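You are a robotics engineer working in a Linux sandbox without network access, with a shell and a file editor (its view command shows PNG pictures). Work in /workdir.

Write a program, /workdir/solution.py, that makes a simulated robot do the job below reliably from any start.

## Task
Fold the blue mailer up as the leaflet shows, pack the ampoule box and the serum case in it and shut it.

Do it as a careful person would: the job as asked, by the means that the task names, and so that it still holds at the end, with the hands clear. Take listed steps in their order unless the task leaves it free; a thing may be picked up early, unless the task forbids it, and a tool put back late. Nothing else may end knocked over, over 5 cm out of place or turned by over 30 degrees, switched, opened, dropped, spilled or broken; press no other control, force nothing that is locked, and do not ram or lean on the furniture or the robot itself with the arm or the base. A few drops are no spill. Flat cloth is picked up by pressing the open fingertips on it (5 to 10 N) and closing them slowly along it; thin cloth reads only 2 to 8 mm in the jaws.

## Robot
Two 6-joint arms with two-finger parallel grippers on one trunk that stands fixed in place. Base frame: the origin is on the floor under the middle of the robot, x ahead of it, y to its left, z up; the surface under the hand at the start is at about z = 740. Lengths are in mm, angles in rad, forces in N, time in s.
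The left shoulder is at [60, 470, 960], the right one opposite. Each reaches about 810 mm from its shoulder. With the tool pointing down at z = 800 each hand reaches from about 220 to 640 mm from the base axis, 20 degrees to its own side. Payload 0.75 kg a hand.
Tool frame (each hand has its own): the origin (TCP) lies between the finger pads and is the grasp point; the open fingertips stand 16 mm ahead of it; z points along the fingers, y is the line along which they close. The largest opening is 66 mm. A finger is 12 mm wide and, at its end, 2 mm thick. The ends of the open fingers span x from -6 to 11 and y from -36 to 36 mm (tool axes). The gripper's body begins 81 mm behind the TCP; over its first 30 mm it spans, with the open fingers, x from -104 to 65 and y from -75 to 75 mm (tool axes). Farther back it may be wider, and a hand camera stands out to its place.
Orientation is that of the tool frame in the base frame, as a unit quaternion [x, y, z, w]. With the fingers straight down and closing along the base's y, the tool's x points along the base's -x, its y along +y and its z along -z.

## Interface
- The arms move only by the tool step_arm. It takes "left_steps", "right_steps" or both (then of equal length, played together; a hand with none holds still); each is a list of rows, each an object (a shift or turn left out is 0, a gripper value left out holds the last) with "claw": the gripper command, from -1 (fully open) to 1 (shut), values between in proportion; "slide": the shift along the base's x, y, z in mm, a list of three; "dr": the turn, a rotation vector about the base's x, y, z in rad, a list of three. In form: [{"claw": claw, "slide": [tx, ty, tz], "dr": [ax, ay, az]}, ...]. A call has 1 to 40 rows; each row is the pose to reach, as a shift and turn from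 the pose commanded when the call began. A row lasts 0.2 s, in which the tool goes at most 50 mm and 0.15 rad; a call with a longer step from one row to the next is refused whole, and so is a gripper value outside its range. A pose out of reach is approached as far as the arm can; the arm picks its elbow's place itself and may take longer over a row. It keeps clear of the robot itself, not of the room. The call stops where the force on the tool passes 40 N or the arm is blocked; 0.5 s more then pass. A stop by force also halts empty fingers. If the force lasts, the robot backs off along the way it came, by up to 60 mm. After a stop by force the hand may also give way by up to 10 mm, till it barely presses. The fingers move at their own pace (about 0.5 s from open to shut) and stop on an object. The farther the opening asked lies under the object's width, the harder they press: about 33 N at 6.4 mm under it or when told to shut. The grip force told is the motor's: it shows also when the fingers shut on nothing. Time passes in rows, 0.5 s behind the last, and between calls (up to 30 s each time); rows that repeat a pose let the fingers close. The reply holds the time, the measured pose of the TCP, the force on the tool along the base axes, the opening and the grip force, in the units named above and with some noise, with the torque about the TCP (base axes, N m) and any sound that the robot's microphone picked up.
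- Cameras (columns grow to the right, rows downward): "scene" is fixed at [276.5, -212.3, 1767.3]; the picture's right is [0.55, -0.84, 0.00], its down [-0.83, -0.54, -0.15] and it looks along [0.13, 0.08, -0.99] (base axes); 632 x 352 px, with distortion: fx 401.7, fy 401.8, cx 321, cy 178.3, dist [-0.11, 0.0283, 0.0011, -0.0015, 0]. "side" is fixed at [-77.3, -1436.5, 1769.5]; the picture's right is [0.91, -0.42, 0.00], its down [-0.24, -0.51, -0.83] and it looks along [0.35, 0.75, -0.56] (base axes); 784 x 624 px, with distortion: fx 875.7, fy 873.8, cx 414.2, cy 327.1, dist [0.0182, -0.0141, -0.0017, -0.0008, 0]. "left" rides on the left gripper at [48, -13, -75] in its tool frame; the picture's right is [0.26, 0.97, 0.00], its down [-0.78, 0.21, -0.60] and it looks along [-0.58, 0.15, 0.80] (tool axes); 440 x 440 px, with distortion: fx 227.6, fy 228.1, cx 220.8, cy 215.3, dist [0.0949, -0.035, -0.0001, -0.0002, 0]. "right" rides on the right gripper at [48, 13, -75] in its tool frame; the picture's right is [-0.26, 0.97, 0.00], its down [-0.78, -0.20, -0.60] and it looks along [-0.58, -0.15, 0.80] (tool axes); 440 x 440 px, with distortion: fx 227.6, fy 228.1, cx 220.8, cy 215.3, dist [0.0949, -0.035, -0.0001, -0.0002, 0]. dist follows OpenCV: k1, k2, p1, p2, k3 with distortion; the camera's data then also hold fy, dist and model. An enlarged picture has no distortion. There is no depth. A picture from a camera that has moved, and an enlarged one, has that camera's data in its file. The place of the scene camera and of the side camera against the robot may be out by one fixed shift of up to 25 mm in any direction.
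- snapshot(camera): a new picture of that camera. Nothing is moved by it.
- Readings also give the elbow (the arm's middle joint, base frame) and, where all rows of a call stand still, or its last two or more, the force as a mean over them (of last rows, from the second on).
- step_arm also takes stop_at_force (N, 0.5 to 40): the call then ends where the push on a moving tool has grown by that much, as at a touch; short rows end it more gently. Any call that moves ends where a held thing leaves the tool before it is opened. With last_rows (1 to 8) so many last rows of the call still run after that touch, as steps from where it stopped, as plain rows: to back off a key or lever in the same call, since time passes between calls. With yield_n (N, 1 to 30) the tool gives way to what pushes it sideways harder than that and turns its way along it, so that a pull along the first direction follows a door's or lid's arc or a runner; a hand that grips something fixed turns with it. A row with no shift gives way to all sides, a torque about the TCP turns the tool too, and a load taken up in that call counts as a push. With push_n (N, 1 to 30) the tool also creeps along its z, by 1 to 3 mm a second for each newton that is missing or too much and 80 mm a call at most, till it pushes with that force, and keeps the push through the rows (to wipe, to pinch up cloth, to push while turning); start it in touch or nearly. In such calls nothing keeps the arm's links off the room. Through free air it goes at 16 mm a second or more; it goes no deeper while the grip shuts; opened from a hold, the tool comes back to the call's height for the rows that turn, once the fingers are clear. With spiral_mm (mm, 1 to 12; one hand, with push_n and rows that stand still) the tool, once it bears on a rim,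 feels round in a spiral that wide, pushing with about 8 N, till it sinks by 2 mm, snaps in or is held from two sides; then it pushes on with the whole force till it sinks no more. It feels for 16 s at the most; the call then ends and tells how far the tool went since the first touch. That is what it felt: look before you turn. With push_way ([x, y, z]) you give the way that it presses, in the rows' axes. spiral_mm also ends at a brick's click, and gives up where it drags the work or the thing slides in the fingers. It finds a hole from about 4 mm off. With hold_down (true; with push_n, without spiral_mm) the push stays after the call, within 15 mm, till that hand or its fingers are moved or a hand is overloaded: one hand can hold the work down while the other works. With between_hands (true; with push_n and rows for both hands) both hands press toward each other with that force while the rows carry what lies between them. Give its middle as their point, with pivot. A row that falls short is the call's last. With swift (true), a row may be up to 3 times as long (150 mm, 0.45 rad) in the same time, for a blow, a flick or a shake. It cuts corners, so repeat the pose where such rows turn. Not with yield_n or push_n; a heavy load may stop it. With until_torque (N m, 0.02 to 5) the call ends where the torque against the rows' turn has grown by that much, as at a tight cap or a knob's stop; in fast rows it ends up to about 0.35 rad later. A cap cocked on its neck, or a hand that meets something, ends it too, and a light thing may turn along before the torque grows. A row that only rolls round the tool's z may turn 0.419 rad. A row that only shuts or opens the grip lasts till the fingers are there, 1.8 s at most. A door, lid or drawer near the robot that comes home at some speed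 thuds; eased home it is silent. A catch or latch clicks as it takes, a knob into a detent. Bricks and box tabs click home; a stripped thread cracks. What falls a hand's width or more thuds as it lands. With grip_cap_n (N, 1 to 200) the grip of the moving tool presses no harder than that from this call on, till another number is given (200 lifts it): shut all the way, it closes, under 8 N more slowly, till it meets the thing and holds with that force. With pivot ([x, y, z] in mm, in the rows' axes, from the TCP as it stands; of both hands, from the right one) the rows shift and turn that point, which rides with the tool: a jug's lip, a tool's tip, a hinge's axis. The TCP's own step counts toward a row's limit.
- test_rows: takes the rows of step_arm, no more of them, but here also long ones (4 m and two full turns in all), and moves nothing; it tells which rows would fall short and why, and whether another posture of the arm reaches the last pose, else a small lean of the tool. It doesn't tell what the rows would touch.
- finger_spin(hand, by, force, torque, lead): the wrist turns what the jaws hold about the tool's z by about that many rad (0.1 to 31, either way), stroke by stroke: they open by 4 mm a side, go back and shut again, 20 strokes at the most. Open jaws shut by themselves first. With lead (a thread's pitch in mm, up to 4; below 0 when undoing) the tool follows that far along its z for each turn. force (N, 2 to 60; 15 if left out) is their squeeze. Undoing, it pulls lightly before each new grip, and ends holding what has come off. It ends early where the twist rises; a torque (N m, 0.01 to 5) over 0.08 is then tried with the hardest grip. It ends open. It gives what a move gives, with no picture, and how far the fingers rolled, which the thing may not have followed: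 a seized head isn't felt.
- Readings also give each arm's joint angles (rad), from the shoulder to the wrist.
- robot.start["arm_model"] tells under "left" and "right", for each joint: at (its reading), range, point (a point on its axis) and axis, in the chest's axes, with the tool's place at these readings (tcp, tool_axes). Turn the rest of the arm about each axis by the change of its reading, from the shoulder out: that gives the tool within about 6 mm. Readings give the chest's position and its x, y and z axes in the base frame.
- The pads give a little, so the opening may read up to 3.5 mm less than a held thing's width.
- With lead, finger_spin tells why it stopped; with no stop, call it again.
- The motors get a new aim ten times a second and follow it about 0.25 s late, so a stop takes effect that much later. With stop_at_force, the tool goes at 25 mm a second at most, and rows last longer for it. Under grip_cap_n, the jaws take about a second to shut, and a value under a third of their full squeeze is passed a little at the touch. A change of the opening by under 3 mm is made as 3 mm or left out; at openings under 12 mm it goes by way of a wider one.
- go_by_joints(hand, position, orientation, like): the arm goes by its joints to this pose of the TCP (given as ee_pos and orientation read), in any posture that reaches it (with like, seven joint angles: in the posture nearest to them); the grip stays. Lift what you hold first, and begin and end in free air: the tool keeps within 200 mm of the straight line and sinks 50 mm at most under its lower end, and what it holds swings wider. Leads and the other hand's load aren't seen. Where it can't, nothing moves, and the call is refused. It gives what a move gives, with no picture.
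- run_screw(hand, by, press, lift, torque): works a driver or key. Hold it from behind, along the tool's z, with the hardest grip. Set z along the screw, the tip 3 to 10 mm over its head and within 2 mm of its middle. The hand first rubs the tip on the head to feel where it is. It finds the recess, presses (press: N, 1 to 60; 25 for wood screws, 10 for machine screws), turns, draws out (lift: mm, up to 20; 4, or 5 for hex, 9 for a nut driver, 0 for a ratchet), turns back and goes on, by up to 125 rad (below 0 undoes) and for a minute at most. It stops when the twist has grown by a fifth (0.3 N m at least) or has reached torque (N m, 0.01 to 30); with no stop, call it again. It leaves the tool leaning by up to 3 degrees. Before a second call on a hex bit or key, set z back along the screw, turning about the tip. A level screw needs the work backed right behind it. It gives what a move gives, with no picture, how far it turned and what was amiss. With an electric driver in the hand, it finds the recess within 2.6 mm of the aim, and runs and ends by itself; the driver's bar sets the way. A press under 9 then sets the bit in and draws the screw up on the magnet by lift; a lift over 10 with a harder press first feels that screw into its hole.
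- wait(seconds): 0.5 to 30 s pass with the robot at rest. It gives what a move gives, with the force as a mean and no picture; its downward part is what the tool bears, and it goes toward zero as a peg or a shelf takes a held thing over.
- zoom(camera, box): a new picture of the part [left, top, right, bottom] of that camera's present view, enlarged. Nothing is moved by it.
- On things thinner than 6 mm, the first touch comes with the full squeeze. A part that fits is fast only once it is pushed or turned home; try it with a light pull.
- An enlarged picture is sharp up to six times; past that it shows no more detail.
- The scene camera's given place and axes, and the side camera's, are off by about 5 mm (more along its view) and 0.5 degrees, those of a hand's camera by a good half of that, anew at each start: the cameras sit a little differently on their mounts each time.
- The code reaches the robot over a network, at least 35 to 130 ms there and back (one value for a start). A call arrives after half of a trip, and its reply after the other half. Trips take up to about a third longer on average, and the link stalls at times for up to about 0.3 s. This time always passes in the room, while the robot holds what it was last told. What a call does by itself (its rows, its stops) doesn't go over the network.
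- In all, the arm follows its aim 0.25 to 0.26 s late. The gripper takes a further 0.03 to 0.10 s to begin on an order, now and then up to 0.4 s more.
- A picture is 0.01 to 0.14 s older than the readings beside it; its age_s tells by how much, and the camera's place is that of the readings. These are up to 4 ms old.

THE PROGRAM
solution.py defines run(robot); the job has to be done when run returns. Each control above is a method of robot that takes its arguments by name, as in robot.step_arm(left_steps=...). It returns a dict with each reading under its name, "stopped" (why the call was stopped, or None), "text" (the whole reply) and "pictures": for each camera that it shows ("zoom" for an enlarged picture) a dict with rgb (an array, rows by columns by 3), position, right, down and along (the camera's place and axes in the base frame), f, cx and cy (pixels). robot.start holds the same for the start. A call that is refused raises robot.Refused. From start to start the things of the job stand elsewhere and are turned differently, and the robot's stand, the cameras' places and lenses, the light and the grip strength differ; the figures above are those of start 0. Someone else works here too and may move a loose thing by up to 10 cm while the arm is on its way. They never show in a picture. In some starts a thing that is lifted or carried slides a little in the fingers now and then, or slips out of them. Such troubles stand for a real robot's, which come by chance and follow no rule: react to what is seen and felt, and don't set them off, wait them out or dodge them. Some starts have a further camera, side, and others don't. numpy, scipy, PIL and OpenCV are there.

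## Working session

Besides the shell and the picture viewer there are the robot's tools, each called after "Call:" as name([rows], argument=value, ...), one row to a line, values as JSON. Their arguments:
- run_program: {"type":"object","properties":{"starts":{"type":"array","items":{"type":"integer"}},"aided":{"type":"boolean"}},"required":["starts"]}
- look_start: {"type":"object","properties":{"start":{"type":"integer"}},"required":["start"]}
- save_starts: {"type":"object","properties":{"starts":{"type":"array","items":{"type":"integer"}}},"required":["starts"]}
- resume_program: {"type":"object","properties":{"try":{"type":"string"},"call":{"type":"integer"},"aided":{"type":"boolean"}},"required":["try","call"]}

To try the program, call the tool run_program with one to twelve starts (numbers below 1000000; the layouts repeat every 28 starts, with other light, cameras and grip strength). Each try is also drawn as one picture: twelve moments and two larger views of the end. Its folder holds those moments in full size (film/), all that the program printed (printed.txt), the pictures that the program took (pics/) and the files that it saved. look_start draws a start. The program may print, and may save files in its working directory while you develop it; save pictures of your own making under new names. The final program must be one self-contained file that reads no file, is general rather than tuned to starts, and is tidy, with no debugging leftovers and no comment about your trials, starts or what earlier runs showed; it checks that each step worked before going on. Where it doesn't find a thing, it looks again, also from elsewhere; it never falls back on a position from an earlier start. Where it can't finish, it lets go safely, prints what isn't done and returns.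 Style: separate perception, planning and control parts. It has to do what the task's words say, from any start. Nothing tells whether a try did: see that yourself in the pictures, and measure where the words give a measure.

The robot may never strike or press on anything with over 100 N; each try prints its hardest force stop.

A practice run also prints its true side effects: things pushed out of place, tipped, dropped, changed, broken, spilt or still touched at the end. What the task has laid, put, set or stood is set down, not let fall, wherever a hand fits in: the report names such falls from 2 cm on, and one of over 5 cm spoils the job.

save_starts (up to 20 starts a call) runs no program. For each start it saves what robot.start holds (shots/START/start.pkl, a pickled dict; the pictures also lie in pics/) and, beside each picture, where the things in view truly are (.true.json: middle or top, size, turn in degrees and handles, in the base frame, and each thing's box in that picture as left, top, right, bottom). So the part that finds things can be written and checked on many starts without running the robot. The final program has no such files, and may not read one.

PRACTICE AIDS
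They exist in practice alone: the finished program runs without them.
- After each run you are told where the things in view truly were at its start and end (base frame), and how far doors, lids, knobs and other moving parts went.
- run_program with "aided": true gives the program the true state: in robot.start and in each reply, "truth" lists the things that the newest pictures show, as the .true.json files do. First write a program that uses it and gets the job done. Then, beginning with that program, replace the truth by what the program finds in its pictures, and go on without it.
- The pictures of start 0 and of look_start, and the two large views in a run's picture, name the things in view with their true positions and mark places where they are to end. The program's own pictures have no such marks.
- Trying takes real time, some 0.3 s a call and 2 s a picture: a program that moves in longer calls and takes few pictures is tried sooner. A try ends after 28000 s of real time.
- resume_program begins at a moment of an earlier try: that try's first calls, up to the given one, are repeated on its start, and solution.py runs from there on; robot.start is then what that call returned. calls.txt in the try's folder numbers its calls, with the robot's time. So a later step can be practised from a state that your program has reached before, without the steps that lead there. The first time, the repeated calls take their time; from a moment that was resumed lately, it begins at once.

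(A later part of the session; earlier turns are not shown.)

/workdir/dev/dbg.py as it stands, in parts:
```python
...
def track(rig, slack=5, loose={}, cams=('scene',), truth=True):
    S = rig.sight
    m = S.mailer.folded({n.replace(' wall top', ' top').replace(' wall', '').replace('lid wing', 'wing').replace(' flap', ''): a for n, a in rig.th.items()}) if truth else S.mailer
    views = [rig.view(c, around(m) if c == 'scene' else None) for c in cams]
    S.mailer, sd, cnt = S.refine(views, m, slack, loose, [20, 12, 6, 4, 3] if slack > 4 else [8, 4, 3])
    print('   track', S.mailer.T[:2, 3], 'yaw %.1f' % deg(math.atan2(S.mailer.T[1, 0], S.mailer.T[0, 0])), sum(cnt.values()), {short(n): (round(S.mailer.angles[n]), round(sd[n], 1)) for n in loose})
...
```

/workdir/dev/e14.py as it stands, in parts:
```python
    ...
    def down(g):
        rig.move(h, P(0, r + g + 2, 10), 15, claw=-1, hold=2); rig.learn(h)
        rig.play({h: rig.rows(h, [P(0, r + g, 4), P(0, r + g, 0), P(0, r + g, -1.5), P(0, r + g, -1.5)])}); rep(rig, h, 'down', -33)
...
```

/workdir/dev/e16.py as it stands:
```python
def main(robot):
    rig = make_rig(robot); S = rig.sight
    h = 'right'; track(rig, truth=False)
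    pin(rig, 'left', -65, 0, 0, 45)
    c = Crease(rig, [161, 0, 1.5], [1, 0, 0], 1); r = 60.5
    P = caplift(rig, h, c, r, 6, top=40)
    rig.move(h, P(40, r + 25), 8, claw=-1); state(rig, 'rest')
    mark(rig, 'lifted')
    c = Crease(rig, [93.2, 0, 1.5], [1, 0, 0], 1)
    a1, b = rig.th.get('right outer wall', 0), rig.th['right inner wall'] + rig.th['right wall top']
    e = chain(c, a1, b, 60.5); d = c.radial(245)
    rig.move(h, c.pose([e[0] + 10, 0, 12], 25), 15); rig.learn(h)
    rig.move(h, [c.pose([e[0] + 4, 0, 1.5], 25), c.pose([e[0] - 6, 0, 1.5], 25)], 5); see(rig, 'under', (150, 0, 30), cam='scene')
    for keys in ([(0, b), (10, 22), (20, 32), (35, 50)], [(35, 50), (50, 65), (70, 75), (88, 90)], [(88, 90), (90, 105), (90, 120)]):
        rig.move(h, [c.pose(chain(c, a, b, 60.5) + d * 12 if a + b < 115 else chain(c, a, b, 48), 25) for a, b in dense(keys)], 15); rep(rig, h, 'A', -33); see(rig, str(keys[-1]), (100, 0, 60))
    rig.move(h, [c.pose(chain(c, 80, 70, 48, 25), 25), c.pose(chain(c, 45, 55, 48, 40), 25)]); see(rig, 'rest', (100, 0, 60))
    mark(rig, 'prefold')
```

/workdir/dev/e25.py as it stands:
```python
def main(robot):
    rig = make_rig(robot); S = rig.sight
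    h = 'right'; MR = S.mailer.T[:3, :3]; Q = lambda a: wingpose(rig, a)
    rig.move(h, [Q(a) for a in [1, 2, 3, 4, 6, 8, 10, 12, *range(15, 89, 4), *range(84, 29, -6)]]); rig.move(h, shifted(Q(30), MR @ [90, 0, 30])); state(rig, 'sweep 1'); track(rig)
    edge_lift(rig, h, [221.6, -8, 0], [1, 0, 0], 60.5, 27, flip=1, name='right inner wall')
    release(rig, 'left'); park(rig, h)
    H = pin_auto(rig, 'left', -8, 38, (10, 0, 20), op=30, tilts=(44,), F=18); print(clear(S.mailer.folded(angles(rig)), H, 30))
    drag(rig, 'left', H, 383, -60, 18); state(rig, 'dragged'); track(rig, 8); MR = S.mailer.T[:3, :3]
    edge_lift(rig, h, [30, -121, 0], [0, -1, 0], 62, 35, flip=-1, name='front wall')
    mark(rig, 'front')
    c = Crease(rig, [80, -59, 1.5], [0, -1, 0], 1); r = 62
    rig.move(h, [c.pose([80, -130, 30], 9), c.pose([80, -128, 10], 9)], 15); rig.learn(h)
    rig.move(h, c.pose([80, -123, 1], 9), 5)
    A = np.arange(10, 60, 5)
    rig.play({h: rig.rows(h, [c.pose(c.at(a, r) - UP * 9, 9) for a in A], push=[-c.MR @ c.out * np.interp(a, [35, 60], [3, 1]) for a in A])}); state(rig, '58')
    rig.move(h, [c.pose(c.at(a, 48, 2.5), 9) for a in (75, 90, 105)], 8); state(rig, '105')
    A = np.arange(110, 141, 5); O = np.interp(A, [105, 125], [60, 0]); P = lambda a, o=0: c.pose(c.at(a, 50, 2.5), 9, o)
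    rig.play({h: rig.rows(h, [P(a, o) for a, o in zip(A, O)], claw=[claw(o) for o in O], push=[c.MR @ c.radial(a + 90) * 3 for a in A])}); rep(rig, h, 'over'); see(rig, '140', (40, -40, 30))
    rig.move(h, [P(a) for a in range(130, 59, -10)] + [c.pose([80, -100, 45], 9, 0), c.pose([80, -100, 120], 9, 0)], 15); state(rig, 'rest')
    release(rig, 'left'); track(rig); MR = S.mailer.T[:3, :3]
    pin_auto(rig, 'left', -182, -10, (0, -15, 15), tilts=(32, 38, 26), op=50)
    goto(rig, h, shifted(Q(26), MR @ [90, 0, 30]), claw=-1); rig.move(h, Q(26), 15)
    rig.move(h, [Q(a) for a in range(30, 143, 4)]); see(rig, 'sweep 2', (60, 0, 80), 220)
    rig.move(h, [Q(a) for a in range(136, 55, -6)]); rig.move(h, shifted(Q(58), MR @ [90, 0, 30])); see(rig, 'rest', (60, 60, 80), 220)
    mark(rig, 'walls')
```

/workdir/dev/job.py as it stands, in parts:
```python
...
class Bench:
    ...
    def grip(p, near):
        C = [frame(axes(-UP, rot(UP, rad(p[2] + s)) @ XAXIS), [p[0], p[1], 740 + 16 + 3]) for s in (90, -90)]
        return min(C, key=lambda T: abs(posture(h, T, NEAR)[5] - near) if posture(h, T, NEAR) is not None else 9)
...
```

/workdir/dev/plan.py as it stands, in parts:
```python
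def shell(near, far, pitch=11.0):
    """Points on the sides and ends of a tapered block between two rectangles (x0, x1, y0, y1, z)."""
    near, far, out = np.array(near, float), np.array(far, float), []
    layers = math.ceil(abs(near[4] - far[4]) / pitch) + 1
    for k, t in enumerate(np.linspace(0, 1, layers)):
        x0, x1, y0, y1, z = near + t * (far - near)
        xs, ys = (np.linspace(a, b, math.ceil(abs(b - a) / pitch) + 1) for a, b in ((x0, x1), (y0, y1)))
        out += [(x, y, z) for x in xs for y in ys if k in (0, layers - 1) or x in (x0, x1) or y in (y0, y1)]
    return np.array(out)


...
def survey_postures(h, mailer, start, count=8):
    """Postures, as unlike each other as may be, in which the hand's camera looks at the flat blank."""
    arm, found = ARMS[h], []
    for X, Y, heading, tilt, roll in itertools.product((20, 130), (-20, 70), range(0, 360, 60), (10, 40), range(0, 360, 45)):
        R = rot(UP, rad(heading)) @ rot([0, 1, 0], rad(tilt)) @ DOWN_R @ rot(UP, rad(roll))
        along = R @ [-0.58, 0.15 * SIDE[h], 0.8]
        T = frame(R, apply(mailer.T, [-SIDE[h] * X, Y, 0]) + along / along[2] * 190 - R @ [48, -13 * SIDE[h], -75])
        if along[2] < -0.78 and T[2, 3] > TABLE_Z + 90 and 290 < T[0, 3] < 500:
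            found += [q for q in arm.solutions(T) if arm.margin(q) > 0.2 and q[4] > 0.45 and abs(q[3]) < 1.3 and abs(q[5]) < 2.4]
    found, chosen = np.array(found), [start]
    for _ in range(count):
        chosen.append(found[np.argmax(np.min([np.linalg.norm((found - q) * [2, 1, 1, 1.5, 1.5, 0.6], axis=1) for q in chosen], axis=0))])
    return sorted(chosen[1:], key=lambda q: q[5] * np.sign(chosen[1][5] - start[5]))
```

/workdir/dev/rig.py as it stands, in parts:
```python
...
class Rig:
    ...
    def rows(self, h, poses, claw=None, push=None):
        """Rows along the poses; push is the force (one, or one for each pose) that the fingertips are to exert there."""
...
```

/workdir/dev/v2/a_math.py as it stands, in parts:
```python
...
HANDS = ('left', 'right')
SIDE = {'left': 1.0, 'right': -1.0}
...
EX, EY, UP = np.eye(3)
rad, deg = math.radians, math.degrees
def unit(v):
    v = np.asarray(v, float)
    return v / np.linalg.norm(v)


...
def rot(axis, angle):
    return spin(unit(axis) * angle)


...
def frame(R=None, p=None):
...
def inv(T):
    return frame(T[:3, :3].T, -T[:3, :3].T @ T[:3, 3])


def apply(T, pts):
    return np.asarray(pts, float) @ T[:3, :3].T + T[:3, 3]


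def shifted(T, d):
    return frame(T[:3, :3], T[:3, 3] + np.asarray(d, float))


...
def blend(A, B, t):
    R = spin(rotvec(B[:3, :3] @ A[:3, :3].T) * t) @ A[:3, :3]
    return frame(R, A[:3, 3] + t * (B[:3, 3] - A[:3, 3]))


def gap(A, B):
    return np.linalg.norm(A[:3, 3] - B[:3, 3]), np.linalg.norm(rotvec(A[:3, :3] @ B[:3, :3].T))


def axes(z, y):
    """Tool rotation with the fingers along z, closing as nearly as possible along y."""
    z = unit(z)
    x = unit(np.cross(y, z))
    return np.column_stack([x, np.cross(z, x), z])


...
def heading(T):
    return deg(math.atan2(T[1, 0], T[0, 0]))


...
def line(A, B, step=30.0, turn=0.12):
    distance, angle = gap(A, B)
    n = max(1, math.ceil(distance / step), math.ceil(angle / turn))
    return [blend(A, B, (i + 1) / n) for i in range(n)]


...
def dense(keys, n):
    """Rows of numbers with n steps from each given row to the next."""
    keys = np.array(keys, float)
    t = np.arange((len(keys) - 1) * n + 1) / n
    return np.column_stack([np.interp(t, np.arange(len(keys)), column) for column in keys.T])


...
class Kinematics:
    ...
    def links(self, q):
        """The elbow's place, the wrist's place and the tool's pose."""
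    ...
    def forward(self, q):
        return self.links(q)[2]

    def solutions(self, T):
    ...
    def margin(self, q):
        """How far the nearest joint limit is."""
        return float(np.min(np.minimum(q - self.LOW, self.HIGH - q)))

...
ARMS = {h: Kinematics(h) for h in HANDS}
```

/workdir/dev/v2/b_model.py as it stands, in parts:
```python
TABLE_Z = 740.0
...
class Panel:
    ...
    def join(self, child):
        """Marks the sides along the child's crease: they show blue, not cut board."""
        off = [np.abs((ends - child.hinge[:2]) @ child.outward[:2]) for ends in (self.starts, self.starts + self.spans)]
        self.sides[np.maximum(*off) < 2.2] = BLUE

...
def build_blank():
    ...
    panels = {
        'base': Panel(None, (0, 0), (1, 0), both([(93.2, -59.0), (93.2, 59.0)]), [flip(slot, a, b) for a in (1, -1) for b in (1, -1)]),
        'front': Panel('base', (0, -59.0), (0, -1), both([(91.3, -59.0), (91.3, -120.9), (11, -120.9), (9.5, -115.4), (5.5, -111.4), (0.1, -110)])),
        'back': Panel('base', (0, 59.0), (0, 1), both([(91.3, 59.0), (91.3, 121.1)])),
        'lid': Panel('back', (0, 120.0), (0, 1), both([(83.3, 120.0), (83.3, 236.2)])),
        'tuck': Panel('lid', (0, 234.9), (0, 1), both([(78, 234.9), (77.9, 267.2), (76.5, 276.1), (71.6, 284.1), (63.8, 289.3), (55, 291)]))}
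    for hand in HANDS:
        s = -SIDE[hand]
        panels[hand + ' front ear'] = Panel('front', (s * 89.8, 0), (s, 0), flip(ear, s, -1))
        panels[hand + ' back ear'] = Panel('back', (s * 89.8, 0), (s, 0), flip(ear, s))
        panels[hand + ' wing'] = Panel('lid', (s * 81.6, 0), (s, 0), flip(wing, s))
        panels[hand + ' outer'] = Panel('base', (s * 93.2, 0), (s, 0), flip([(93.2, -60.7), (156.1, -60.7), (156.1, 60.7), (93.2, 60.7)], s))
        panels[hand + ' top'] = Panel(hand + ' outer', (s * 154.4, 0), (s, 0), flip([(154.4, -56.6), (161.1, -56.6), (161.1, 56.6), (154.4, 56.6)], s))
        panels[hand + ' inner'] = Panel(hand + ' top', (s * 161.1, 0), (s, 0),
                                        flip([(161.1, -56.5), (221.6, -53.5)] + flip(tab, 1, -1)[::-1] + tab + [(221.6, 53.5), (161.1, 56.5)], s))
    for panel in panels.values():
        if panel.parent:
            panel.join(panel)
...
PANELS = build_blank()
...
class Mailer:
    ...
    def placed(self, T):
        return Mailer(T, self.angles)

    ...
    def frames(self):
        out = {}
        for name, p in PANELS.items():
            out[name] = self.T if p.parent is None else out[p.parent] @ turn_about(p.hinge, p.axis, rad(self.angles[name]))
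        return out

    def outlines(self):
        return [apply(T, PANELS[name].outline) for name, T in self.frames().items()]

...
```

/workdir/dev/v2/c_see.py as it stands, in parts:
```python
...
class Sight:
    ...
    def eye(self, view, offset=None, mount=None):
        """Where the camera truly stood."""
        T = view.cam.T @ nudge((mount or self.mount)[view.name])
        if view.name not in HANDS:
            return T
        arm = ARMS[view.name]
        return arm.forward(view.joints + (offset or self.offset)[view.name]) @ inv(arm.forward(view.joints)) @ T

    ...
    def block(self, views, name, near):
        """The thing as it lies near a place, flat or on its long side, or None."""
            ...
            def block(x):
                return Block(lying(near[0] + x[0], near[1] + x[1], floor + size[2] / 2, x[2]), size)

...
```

```bash
cd /workdir/dev/v2; cat > d_plan.py <<'E'


# ====================================================================== planning

OPEN, SHUT = 66.0, 0.0
WALL_TOP = 65.0


class Unreachable(Exception):
    pass


def shell(near, far, pitch=11.0):
    """Points on the sides and ends of a tapered block between two rectangles (x0, x1, y0, y1, z)."""
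    near, far, out = np.array(near, float), np.array(far, float), []
    layers = math.ceil(abs(near[4] - far[4]) / pitch) + 1
    for k, t in enumerate(np.linspace(0, 1, layers)):
        x0, x1, y0, y1, z = near + t * (far - near)
        xs, ys = (np.linspace(a, b, math.ceil(abs(b - a) / pitch) + 1) for a, b in ((x0, x1), (y0, y1)))
        out += [(x, y, z) for x in xs for y in ys if k in (0, layers - 1) or x in (x0, x1) or y in (y0, y1)]
    return np.array(out)


FINGER = np.vstack([shell((-3, 8, 0, 2, 16), (-23, 25, 5, 26, -32)), shell((-31, 31, 7, 26, -46), (-27, 27, 7, 26, -80), 16)])
PALM = np.vstack([shell((-25, 25, -75, 75, -81), (-25, 25, -75, 75, -111), 17), shell((-104, -25, -25, 25, -81), (-104, -25, -25, 25, -135), 17),
                  shell((25, 65, -25, 25, -72), (25, 65, -25, 25, -100), 17), shell((-35, 35, -35, 35, -111), (-35, 35, -35, 35, -220), 24)])


def hull(T, opening):
    finger = FINGER + [0, opening / 2, 0]
    return apply(T, np.vstack([finger, finger * [1, -1, 1], PALM]))


def posture(hand, T):
    """The joint angles for a pose; the wrist is always bent the same way, so that it never passes through its straight line."""
    for q in ARMS[hand].solutions(T):
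        if q[4] > 0 and ARMS[hand].margin(q) > 0.02:
            return q
    raise Unreachable('the %s hand cannot reach where it has to' % hand)


def ease(hand, poses):
    """How freely the arm takes the poses: 1 where it stays clear of its full stretch, its joint limits and a straight wrist."""
    arm = ARMS[hand]
    try:
        path = [posture(hand, T) for T in poses]
    except Unreachable:
        return -1.0
    slack = [(arm.upper + arm.fore - np.linalg.norm(arm.links(q)[1] - arm.shoulder)) / 20 for q in path]
    return min(1.0, *slack, *(min(arm.margin(q) / 0.15, q[4] / 0.4) for q in path))


def joint_line(a, b, step=0.07):
    n = max(1, math.ceil(np.max(np.abs(b - a) * [1, 1, 1, 0.6, 0.6, 0.55]) / step))
    return a + (b - a) * (np.arange(1, n + 1) / n)[:, None]


def bearing(azimuth):
    return np.array([math.cos(rad(azimuth)), math.sin(rad(azimuth)), 0.0])


def pointing(azimuth, tilt, roll, lean=0.0):
    """Tool rotation: the fingers tilt from straight down towards the azimuth and close across it (roll 0, 180) or along it (90)."""
    along = bearing(azimuth) * math.sin(rad(tilt)) - UP * math.cos(rad(tilt))
    return rot(EX, rad(lean)) @ rot(along, rad(roll)) @ axes(along, bearing(azimuth - 90))


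def rest_pose(hand):
    return frame(pointing(0, 0, 180) @ rot(UP, math.pi), [330, SIDE[hand] * 430, 1020])


class Room:
    """What a hand keeps clear of on its way: the table with what stands on and round it, the mailer and the other hand."""
    MARGIN = 25.0

    def __init__(self, hand, mailer, other_hand):
        self.hand, self.mailer, self.other_hand = hand, mailer, cKDTree(other_hand)

    def clearance(self, T, opening):
        pts = hull(T, opening)
        x, y, z = (pts - UP * TABLE_Z).T
        table, stand, leaflet, clutter = z - 25, np.maximum(x - 185, z - 85), 615 + z / 4 - x, np.maximum(330 - y, z - 90)
        other = self.other_hand.query(pts, distance_upper_bound=80)[0] - 12
        return np.min([table, stand, leaflet, clutter, other, self.mailer.distance(pts)])

    def shortfall(self, path, opening):
        """By how much a joint path comes too near to something; near its ends it may be as near as they are."""
        poses = [ARMS[self.hand].forward(q) for q in (*path[::2], path[-1])]
        have = np.array([self.clearance(T, opening) for T in poses])
        gone = np.cumsum([0] + [gap(A, B) @ np.array([1, 80]) for A, B in zip(poses, poses[1:])])
        need = np.minimum(self.MARGIN, np.minimum(have[0] + 0.1 * gone, have[-1] + 0.1 * (gone[-1] - gone)) - 3)
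        return np.max(need - have)

    def route(self, start, goal, opening):
        """A joint path from one posture to another: straight if that is free, else by a wider way."""
        arm, best = ARMS[self.hand], None
        for out, up in ((0, 0), (0, 50), (60, 30), (0, 120), (130, 40), (100, 120), (200, 100), (0, 200)):
            try:
                via = [posture(self.hand, shifted(arm.forward(q), [0, SIDE[self.hand] * out, up])) for q in (start, goal)]
            except Unreachable:
                continue
            stops = [start, *via, goal] if out or up else [start, goal]
            path = np.vstack([start] + [joint_line(a, b) for a, b in zip(stops, stops[1:])])
            found = self.shortfall(path, opening), path[1:]
            best = found if best is None or found[0] < best[0] else best
            if best[0] <= 0:
                break
        if best is None or best[0] > 18:
            raise Unreachable('the %s hand has no free way' % self.hand)
        return best[1]

    def vantages(self, focus):
        """Poses from which the hand's camera sees a point well, the best first."""
        for azimuth, tilt, distance in ((160, 23, 260), (205, 23, 260), (180, 5, 250), (135, 15, 250), (170, 15, 310), (150, 0, 290)):
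            R = pointing(180 - SIDE[self.hand] * (azimuth - 180) + SIDE[self.hand] * 90, tilt, 180)
            T = frame(R, focus - R @ (np.array([-0.42, 0.11 * SIDE[self.hand], 0.9]) * distance + [48, -13 * SIDE[self.hand], -75]))
            if ease(self.hand, [T]) > 0.7 and self.clearance(T, OPEN) > self.MARGIN:
                yield T


def survey_postures(hand, mailer, count=8):
    """Postures, as unlike each other as may be, in which the hand's camera looks at the flat blank."""
    arm, found = ARMS[hand], []
    for X, Y, azimuth, tilt, roll in itertools.product((20, 130), (-20, 70), range(0, 360, 60), (10, 40), range(0, 360, 45)):
        R = pointing(azimuth, tilt, roll)
        along = R @ [-0.58, 0.15 * SIDE[hand], 0.8]
        T = frame(R, apply(mailer.T, [-SIDE[hand] * X, Y, 0]) + along / min(along[2], -0.1) * 190 - R @ [48, -13 * SIDE[hand], -75])
        if along[2] < -0.78 and T[2, 3] > TABLE_Z + 90 and 290 < T[0, 3] < 500:
            found += [q for q in arm.solutions(T) if arm.margin(q) > 0.2 and q[4] > 0.45 and abs(q[3]) < 1.3 and abs(q[5]) < 2.4]
    if len(found) < count:
        raise Unreachable('the %s hand cannot look at the mailer' % hand)
    found, chosen = np.array(found), [posture(hand, rest_pose(hand))]
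    for _ in range(count):
        chosen.append(found[np.argmax(np.min([np.linalg.norm((found - q) * [2, 1, 1, 1.5, 1.5, 0.6], axis=1) for q in chosen], axis=0))])
    return sorted(chosen[1:], key=lambda q: q[5] * SIDE[hand])


class Stroke:
    """Poses for a hand to pass, with the opening of the fingers and the force that they are to exert (one, or one for each pose).

    With a pace, the poses are corners of a path that is taken in steps of that length. The last pose is held for dwell more rows.
    settle marks an end in free air, where the arm's sag can be measured; cap limits the grip.
    A plan is a list of strokes; the first one is reached by any free way."""

    def __init__(self, poses, opening=None, push=None, pace=None, dwell=0, settle=False, cap=200):
        self.poses = poses if isinstance(poses, list) else [poses]
        self.opening, self.push, self.pace, self.dwell, self.settle, self.cap = opening, push, pace, dwell, settle, cap


class Bench:
    """The mailer as one hand works on it: plans are written for the right side and mirrored for the left hand."""

    def __init__(self, hand, mailer):
        self.hand, self.mailer, self.mirror = hand, mailer, np.diag([-SIDE[hand], 1, 1])

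    def name(self, part):
        return part if part in PANELS else self.hand + ' ' + part

    def angle(self, part):
        return self.mailer.angles[self.name(part)]

    def on(self, part, point, angles):
        """Where a point of the flat blank gets to when some creases have the given angles."""
        folded = self.mailer.placed(np.eye(4)).folded({self.name(crease): angle for crease, angle in angles.items()})
        return self.mirror @ apply(folded.frames()[self.name(part)], self.mirror @ point)

    def vec(self, v):
        return self.mailer.T[:3, :3] @ self.mirror @ np.asarray(v, float)

    def pose(self, R, tip, finger=0.0):
        """The tool's pose with a fingertip, which stands that far along the tool's y, at the given point."""
        flip = self.mirror[0, 0]
        R = self.mirror @ R @ np.diag([1, flip, 1])
        return self.mailer.T @ frame(R, self.mirror @ np.asarray(tip, float) - R @ [2.5, finger * flip, 16])


# Where a hand holds the mailer down: the point, the ways in which the fingers may stand (azimuths, tilts, roll, lean), opening, force.
HOLDS = {'outer wall': ((135, -10, 3.5), ((150,), (5, 12, 20, 28, 36), 180, 0), SHUT, 12),
         'floor side': ((55, 0, 3.5), ((180, 165, 195), (20, 28, 12, 36), 180, 0), OPEN, 15),
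         'lid': ((45, 190, 3.5), ((180, 165, 150), (20, 28, 36, 44), 180, 0), OPEN, 15),
         'floor front': ((60, -35, 3.5), ((155, 170, 140), (20, 28, 12), 180, 0), 50, 15),
         'floor back': ((25, 25, 3.5), ((180, 170), (44,), 180, 0), 30, 18),
         'inner wall': ((182, -10, 3.5), ((180, 165, 195), (32, 38, 26), 180, 0), 50, 15),
         'floor middle': ((30, -5, 3.5), ((180,), (0,), 90, 10), 44, 15),
         'wall top': ((87, -20, WALL_TOP + 1), ((170,), (30, 24), 180, 0), 36, 18),
         'wall top, aslant': ((91, -18, WALL_TOP), ((176,), (48,), 180, 0), 56, 17)}


def hold_pose(bench, hold, then=np.eye(4)):
    """The pose for a hold, and its ease there and after the move 'then'."""
    point, (azimuths, tilts, roll, lean), _, _ = HOLDS[hold]
    found = []
    for tilt, azimuth in itertools.product(tilts, azimuths):
        R = pointing(azimuth, tilt, roll, lean)
        T = bench.pose(R, point + R[:, 0] * 5.5 * np.sign(R[2, 0]))
        found.append((T, ease(bench.hand, [T, then @ T, shifted(T, UP * 110 - T[:3, 2] * 40)])))
    return max(found, key=lambda pair: pair[1])


def plan_hold(T, hold):
    opening, force = HOLDS[hold][2:]
    return [Stroke(shifted(T, UP * 100 - T[:3, 2] * 40), opening), Stroke(shifted(T, UP * 12), pace=20, settle=True),
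            Stroke([shifted(T, UP * 6), T, T, T, T], push=np.outer([0, 0, 0.3, 0.7, 1], -UP * force))]


def plan_release(T):
    return [Stroke([shifted(T, UP * 10), shifted(T, UP * 10 - T[:3, 2] * 110)], pace=20)]


def slide_moves(mailer, place):
    """Moves that take the mailer to a place, keeping it as far from the leaflet as its start and its goal allow."""
    def near_edge(T):
        return np.vstack(mailer.placed(T).outlines())[:, 0].min()

    way, first, last = line(mailer.T, place, 8, 0.04), near_edge(mailer.T), near_edge(place)
    shares = np.minimum(np.arange(1, len(way) + 1) / len(way) * (2 if last < first else 1), 1)
    return [shifted(T, EX * (first + (last - first) * share - near_edge(T))) @ inv(mailer.T) for T, share in zip(way, shares)]


def plan_pry(bench, flap):
    """Breaks a flat flap's crease: one finger nicks the edge off the table, then gets under it and lifts it."""
    edge, azimuth, length, top, finger = {'inner': ((221.6, 0, 0), 180, 63, 48, 1), 'wing': ((134.8, 192, 0), 180, 53, 31, 1),
                                          'front': ((30, -121, 0), 90, 62, 39, -1)}[flap]
    R, out = pointing(azimuth, 9, 90 * finger), -bearing(azimuth)

    def at(angle, off, up=0.0):
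        arc = (out * math.cos(rad(angle)) + UP * math.sin(rad(angle))) * (length + off)
        return bench.pose(R, edge - out * length + arc + UP * (1.5 + up), 33 * finger)

    plan, inward = [Stroke(at(0, 15, 80), OPEN)], -bench.vec(out)
    for cap, angles in ((4, [2, 4]), (5, np.linspace(3, top, 9))):
        plan += [Stroke(at(0, 6, 10), pace=15, dwell=2, settle=True),
                 Stroke([at(0, 4, up) for up in (4, 0, -1.5, -1.5)], push=np.outer([0, 0, 1, 2], -UP)),
                 Stroke(at(0, 3, -1.5), 44, push=inward * 1.5 - UP * 3, dwell=4, cap=cap),
                 Stroke([at(angle, 2) for angle in angles], push=inward * 2.5, cap=cap),
                 Stroke(at(angles[-1], 10), OPEN, pace=3, dwell=2, cap=cap)]
    return plan + [Stroke(at(top, 15, 40), pace=30)]


def plan_back(bench, top):
    """Folds the back wall, with one finger under the lid's wing."""
    marks, turns = [0, 15, 80, 145], [pointing(180, 55, 90), pointing(180, 55, 90, 15), pointing(180, 45, 0), pointing(180, 45, 0, -5)]

    def at(angle):
        k = max(1, np.searchsorted(marks, angle))
        R = blend(frame(turns[k - 1]), frame(turns[k]), (angle - marks[k - 1]) / (marks[k] - marks[k - 1]))[:3, :3]
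        return bench.pose(R, bench.on('lid', [100, 192, -1], {'back': angle, 'lid': min(8, angle)}) + UP * max(0, 3.5 - angle), 33)

    def wedge(X, Z):
        return bench.pose(turns[0], [X, 192, Z], 33)

    first, last, aside = bench.angle('back') - 12, 0.58 * top - 26, bench.vec([90, 0, 30])
    if first < 8:
        first, plan = 1, [Stroke(wedge(165, 60), OPEN), Stroke(wedge(148, 8), pace=15, settle=True), Stroke([wedge(140, 2.5), wedge(100, 2.5)], pace=5)]
    else:
        plan = [Stroke(shifted(at(first), aside), OPEN), Stroke(at(first), pace=15)]
    angles = [angle for angle in (1, 2, 3, 4, 6, 8, 10, 12, *np.arange(15, top, 4), top) if angle >= first]
    return plan + [Stroke([at(angle) for angle in (*angles, *np.arange(top - 6, last, -6))] + [at(last)], pace=30), Stroke(shifted(at(last), aside), pace=30)]


def plan_front(bench):
    """Folds the front wall, with one finger behind it."""
    def at(tip):
        return bench.pose(pointing(90, 9, -90), tip, -33)

    def behind(angle, radius, off):
        return bench.on('front', [80, -59 - radius, 1.5 - off], {'front': angle})

    low, over = np.arange(10, 60, 5), np.arange(110, 141, 5)
    return [Stroke(at([80, -135, 90]), OPEN), Stroke([at([80, -130, 30]), at([80, -128, 10])], pace=15, settle=True), Stroke(at([80, -123, 1]), pace=5),
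            Stroke([at(behind(a, 62, 0) - UP * 9) for a in low], push=[bench.vec(EY) * np.interp(a, [35, 60], [3, 1]) for a in low]),
            Stroke([at(behind(a, 48, 2.5)) for a in (75, 90, 105)], pace=8),
            Stroke([at(behind(a, 48, 2.5)) for a in over], push=[bench.vec(behind(a, 48, -1) - behind(a, 48, 2)) for a in over]),
            Stroke([at(behind(a, 48, 2.5)) for a in range(130, 59, -10)] + [at([80, -95, 45]), at([80, -95, 120])], pace=15)]


def plan_ear(bench, wall):
    """Pokes an ear in from the side and on against its wall, with shut fingers."""
    way, azimuths = (1, [175, 175, 168]) if wall == 'back' else (-1, [178, 184, 195])

    def at(angle):
        point = [89.8 + np.interp(angle, [100, 150], [38, 32]), way * (59 + np.interp(angle, [-25, 0, 100], [46, 40, 30])), -2]
        R = pointing(np.interp(angle, [0, 90, 150], azimuths), np.interp(angle, [-12, 60, 130], [52, 57, 59]), 180)
        return bench.pose(R, bench.on(wall + ' ear', point, {wall + ' ear': angle}))

    path = [at(angle) for angle in (min(-25, bench.angle(wall + ' ear') - 20), -10, *np.linspace(5, 152, 14))]
    return [Stroke(shifted(path[0], bench.vec([50, 0, 25])), SHUT), Stroke(path[0], pace=20, settle=True), Stroke(path, pace=30),
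            Stroke(path[:7:-1] + [shifted(path[8], -path[8][:3, 2] * 80)], pace=30)]


def plan_cinch(bench):
    """Lays the fingers on the top edges of one side's ears and closes them: that stands both walls upright and holds the mailer."""
    def corner(wall, angle, ear):
        return bench.on(wall + ' ear', [134.8, 108.9 if wall == 'back' else -108.9, 1.5], {wall: angle, wall + ' ear': ear})

    def across(rear, fore):
        opening, y = min(OPEN, np.linalg.norm(rear - fore) - 5), unit(rear - fore)
        R = axes(np.cross(y, np.cross(pointing(180, 70.5, 0)[:, 2], y)), -y)
        return bench.pose(R, rear - R @ [14.4, -2.5, -25], -opening / 2), opening

    back, front, back_ear, front_ear = (bench.angle(part) for part in ('back', 'front', 'back ear', 'front ear'))
    fore = corner('front', front, front_ear)
    spanned = next((a for a in np.arange(back, 95) if np.linalg.norm(corner('back', a, back_ear) - fore) < 71), 95)

    def hooked(angle, lift, up=0.0):
        rear, way = corner('back', angle, back_ear) + UP * up, fore - corner('back', spanned, back_ear)
        way[2] = fore[2] + lift + up - rear[2]
        return across(rear, rear + unit(way) * 71)[0]

    closing = [across(corner('back', a, b), corner('front', c, d))
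               for a, b, c, d in dense([(spanned, back_ear, front, front_ear), (92, 100, 92, 100)], 8)[1:]]
    return [Stroke(shifted(hooked(back, 11, 45), bench.vec([30, 0, 0])), OPEN), Stroke(hooked(back, 11, 10), pace=15, settle=True),
            Stroke([hooked(back, 11, up) for up in (5, 0, 0, 0)], push=np.outer([0, 1, 3, 4], -UP)),
            Stroke([hooked(angle, 11) for angle in np.linspace(back, spanned, 8)], push=-UP * 4),
            Stroke([hooked(spanned, lift) for lift in (7, 3, 0, -1, -1)], push=np.outer([4, 4, 5, 6, 7], -UP)),
            Stroke([T for T, _ in closing], [opening for _, opening in closing], push=np.outer(np.linspace(7.6, 12, 8), -UP))]


def under_flap(bench, outer, inner, along, off):
    """A point behind a side flap's inner wall; inner is the sum of its two upper creases."""
    return bench.on('inner', [161.1 + along, 0, 1.5 - off], {'outer': outer, 'top': inner / 2, 'inner': inner / 2})


def plan_raise_side(bench):
    """Wedges a finger under a side flap and raises it, which breaks all its creases."""
    def at(outer, inner, tilt, out=0, up=0):
        tip = under_flap(bench, outer, inner, 48, 1.5 + max(0, 12 * math.sin(rad(90 - tilt - outer - inner)))) + [out, -18, up]
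        return bench.pose(pointing(175, tilt, 90), np.maximum(tip, [-np.inf, -np.inf, 2]), 33)

    keys = [(0, 8, 52), (10, 22, 52), (20, 32, 52), (35, 50, 52), (55, 62, 52), (75, 75, 52), (90, 90, 52), (91, 100, 51)]
    return [Stroke(at(0, 8, 52, 40, 60), OPEN), Stroke(at(0, 8, 52, 25, 10), pace=15, settle=True), Stroke([at(0, 8, 52, 18), at(0, 8, 52)], pace=5),
            Stroke([at(*key) for key in dense(keys, 5)]),
            Stroke([at(90, 90, 52, 0, 10), at(70, 70, 52, 10, 10), at(50, 50, 52, 25, 10), at(40, 40, 52, 70, 10)], pace=15)]


def plan_roll_side(bench):
    """Rolls a side flap over the ears, squeezes its two walls together and presses the tabs into their slots."""
    def behind(outer, inner, tilt, opening=OPEN, off=2.5):
        return bench.pose(pointing(180, tilt, 90, 14), under_flap(bench, outer, inner, 45, off), -opening / 2)

    def astride(height, opening=9.0):
        return bench.pose(pointing(180, 0, 90, 14), [96, 0, height], max(opening, 9) / 2)

    keys = [(52, 55, 8), (60, 65, 8), (75, 80, 8), (90, 100, 8), (90, 120, 5), (90, 140, 0)]
    wide, narrow = [60, 52, 45, 40], [36, 32, 28, 24, 20, 16, 12, 8, 4, 0, 0, 0]
    return [Stroke(shifted(behind(*keys[0]), bench.vec([110, -20, 30])), OPEN),
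            Stroke([shifted(behind(*keys[0], off=25), UP * 20), behind(*keys[0], off=12)], pace=15, settle=True),
            Stroke([behind(*key) for key in dense(keys, 3)], pace=15),
            Stroke([behind(*keys[-1], opening) for opening in wide] + [astride(28, opening) for opening in narrow], wide + narrow, push=-UP * 2),
            *(Stroke(astride(height), push=-UP * force, dwell=2) for height, force in ((26, 8), (24, 14), (22, 20))),
            Stroke(astride(26), 30, pace=30, dwell=3), Stroke([astride(85), shifted(astride(100), bench.vec([130, -20, 15]))], pace=20)]


def plan_seat(bench):
    """Presses a rolled wall's top strip down."""
    def at(X, Y, Z):
        return bench.pose(pointing(180, 0, 90, 14), [X, Y, Z])

    return [Stroke(at(200, -20, 110), SHUT), Stroke([at(87, 0, 100), at(87, 0, 75)], pace=20, settle=True),
            Stroke([at(87, 0, 70)] + [at(87, 0, WALL_TOP + 1)] * 5, push=np.outer([0, 0, 6, 14, 20, 20], -UP)),
            Stroke([at(87, 0, 70), at(87, 0, 100), at(200, -20, 110)], pace=25)]


def plan_pinch_fold(at, first, top, away):
    """Pinches a flap and turns it about its crease; at(angle, off) is the pose for that, drawn off the flap by so much."""
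    rest = 0.55 * top
    return [Stroke(shifted(at(first, 35), away), 36), Stroke(at(first, 35), pace=25, settle=True), Stroke(at(first, 0), pace=10),
            Stroke(at(first, 0), SHUT, dwell=3), Stroke([at(angle, 0) for angle in (*np.linspace(first + 5, top, 16), *np.linspace(top, rest, 8))]),
            Stroke(at(rest, 0), 26, dwell=2), Stroke([at(rest, 32), shifted(at(rest, 32), away)], pace=20)]


def lid_lean(bench):
    return bench.angle('back') + bench.angle('lid') - 90


def plan_tuck(bench):
    def at(angle, off):
        return bench.pose(pointing(180, 88, 0, angle + lid_lean(bench)), bench.on('tuck', [58 + off, 264.9, 1.5], {'tuck': angle}))

    return plan_pinch_fold(at, bench.angle('tuck'), 112, bench.vec([75, 0, 0]))


def plan_break_wing(bench):
    def at(angle, off):
        return bench.pose(pointing(180 - angle, 10, 180, lid_lean(bench)), bench.on('wing', [121.6, 203 + off, 1.5], {'wing': angle}))

    return plan_pinch_fold(at, bench.angle('wing'), 104, bench.vec([80, 0, 0]))


def plan_wing(bench, dwell):
    """Sweeps a wing in and squeezes it flat against the lid, so that it springs back to a right angle."""
    R = pointing(180, 72, 180)

    def at(angle, opening=OPEN):
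        point = [81.6 + np.interp(angle, [60, 120], [42, 36]), np.interp(angle, [60, 120], [181, 188]), -2]
        return bench.pose(R, bench.on('wing', point, {'wing': angle}), opening / 2)

    first, aside = bench.angle('wing') - 50, bench.vec([85, 0, 20])
    squeeze = [(135, 54), (138, 42), (145, 30), (155, 21), (165, 14), (170, 10)]
    leave = [(160, 30), (140, 50), (120, OPEN), (100, OPEN), (85, OPEN), (70, OPEN)]
    return [Stroke(shifted(at(first), aside), OPEN), Stroke(at(first), pace=20, settle=True),
            Stroke([at(angle) for angle in np.linspace(first + 10, 135, 15)]),
            Stroke([at(*key) for key in squeeze + squeeze[-1:]], [opening for _, opening in squeeze] + [SHUT], dwell=dwell),
            Stroke([at(*key) for key in leave], [opening for _, opening in leave]), Stroke(shifted(at(70), aside), pace=25)]


def plan_shut(bench):
    """Two plans: one finger pushes the lid while the other keeps the tuck bent, until that is inside; then the lid is pushed home."""
    def turn(lid):
        return pointing(180, 12, 0, np.interp(lid, [0, 50], [0, 18]))

    def on_lid(lid, Y):
        return bench.on('lid', [20, Y, -1.5], {'lid': lid})

    def span(lid, tuck):
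        """The point on the tuck, and the opening and the place on the lid for the other finger."""
        point = bench.on('tuck', [20, 266.9, -1.5], {'lid': lid, 'tuck': tuck})
        ways = np.column_stack([turn(lid)[:, 1], on_lid(lid, 120) - on_lid(lid, 121)])
        opening, along = np.linalg.solve(ways[1:], (on_lid(lid, 120) - point)[1:])
        return point, np.clip(opening, 20, OPEN), 120 + along

    def forked(lid, tuck, opening=None):
        point, needed, _ = span(lid, tuck)
        return bench.pose(turn(lid), point, -(opening or needed) / 2)

    lid, tuck = bench.angle('lid'), bench.angle('tuck')
    keys = [(lid + 3, 100)] + [key for key in ((lid + 12, 108), (35, 110), (45, 114)) if lid + 11 < key[0] < 50]
    keys = dense(keys + [(max(53, lid + 5), 122), (max(58, lid + 6), 122), (63, 122), (68, 114)], 4)
    _, opening, Y = span(*keys[-1])

    def pushing(lid, opening=OPEN):
        return bench.pose(turn(lid), on_lid(lid, Y), opening / 2)

    first, widen = forked(lid, tuck, 56), np.linspace(opening, OPEN, 3)
    guide = [Stroke(shifted(first, bench.vec([60, 15, 50])), 56), Stroke(shifted(first, UP * 30), pace=20, settle=True),
             Stroke([forked(lid, angle, 56) for angle in np.linspace(tuck, 95, 5)]),
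             Stroke([forked(*key) for key in keys], [span(*key)[1] for key in keys])]
    home = [Stroke([pushing(68, opening) for opening in widen], widen), Stroke([pushing(angle) for angle in np.linspace(70, 90, 8)]),
            Stroke(pushing(90), push=-UP * 8, dwell=3), Stroke([pushing(88), pushing(60)], pace=5), Stroke(shifted(pushing(60), UP * 50), pace=20)]
    return guide, home


def plan_press_lid(bench):
    def at(Z):
        return bench.pose(pointing(180, 0, 90, 10), [0, -42, Z])

    return [Stroke(at(140), 50), Stroke(at(105), pace=20, settle=True), Stroke(at(68), pace=6),
            Stroke([at(66), at(64), at(64), at(64)], push=np.outer([2, 5, 10, 10], -UP)), Stroke([at(66), at(120)], pace=6)]


def grasp_pose(block, turn):
    """Fingers across a block's width, leaning along its length."""
    R = rot(UP, rad(heading(block.T) + turn)) @ pointing(180, 0, 90, 14)
    return frame(R, block.T[:3, 3] - R @ [2.5, 0, 16] - UP * 4)


def easiest_grasp(hand, block):
    poses = [grasp_pose(block, turn) for turn in (90, -90)]
    return max(poses, key=lambda T: ease(hand, [T, shifted(T, UP * 100)]) - 0.1 * T[0, 0] ** 2 + 0.05 * T[0, 0])


def plan_shove(bench, start, end):
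    """Pushes what lies in the box away from the hand's side, with the back of the shut fingers."""
    def at(X, Z):
        return bench.pose(pointing(180, 8, 90, 14), [X, 4, Z])

    return [Stroke(at(190, 110), SHUT), Stroke([at(start + 15, 100), at(start + 15, 30)], pace=20, settle=True),
            Stroke([at(start + 12, 11), at(end + 5.5, 11), at(start + 15, 14)], pace=5), Stroke([at(start + 15, 100), at(190, 110)], pace=25)]
E
cd /workdir; python3 - <<'E'
exec(''.join(open('/workdir/dev/v2/'+f).read() for f in ('a_math.py','b_model.py','c_see.py','d_plan.py')))
np.set_printoptions(precision=2, suppress=True, linewidth=200)
print(rest_pose('left'))
print(pointing(180,72,180)[1,1], pointing(180,15,0)[1,1], pointing(180,0,90,10)[2,0], len(hull(np.eye(4),66)))
for h in HANDS: print(h, pointing(180 - SIDE[h] * (160 - 180) + SIDE[h] * 90, 23,180)[:,2], posture(h,rest_pose(h)))
E
```

```text
[[   1.    0.    0.  330.]
 [   0.   -1.    0.  430.]
 [   0.    0.   -1. 1020.]
 [   0.    0.    0.    1.]]
-1.0000000000000002 1.0 0.17364817766693033 552
left [ 0.13 -0.37 -0.92] [ 0.15 -0.27  2.   -0.    1.42 -2.99]
right [ 0.13  0.37 -0.92] [ 0.15 -0.27  2.    0.    1.42 -2.99]
```

```bash
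cd /workdir/dev/v2; python3 - <<'E'
s=open('d_plan.py').read()
s=s.replace("frame(pointing(0, 0, 180) @ rot(UP, math.pi), [330","frame(pointing(0, 0, 180), [330")
s=s.replace("""((160, 23, 260), (205, 23, 260), (180, 5, 250), (135, 15, 250), (170, 15, 310), (150, 0, 290)):
            R = pointing(180 - SIDE[self.hand] * (azimuth - 180) + SIDE[self.hand] * 90, tilt, 180)""","""((70, 23, 260), (115, 23, 260), (45, 15, 250), (90, 5, 250), (80, 15, 310), (60, 0, 290)):
            R = pointing(-SIDE[self.hand] * azimuth, tilt, 180)""")
s=s.replace(" - 0.1 * T[0, 0] ** 2 + 0.05 * T[0, 0])"," + 0.05 * T[0, 0])")
open('d_plan.py','w').write(s)
E
ls; grep -n "stopped\|STOPPED" /workdir/runs/0[3-5]*/log.txt | sed 's/.*STOPPED call [0-9]* //' | cut -c1-230 | sed 's/row [0-9]*/row N/; s/\[.*//' | sort | uniq -c | sort -rn | head
```

```text
a_math.py
b_model.py
c_see.py
d_plan.py
t_see.py
      1 stopped in row N (right hand): the held thing left the tool; the commanded pose is now the measured one 
      1 stopped in row N (right hand): the force on the tool passed its limit at 44 N (the readings are from after the stop); the commanded pose is now the measured one 
      1 /workdir/runs/051_start1/log.txt:31:   STOP stopped in row N (right hand): the force on the tool passed its limit at 44 N (t
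      1 /workdir/runs/047_start1/log.txt:11:  sq r tip 
      1 /workdir/runs/041_start1/log.txt:7:  B r tip 
      1 /workdir/runs/033_start1/log.txt:18:   r tip 
```

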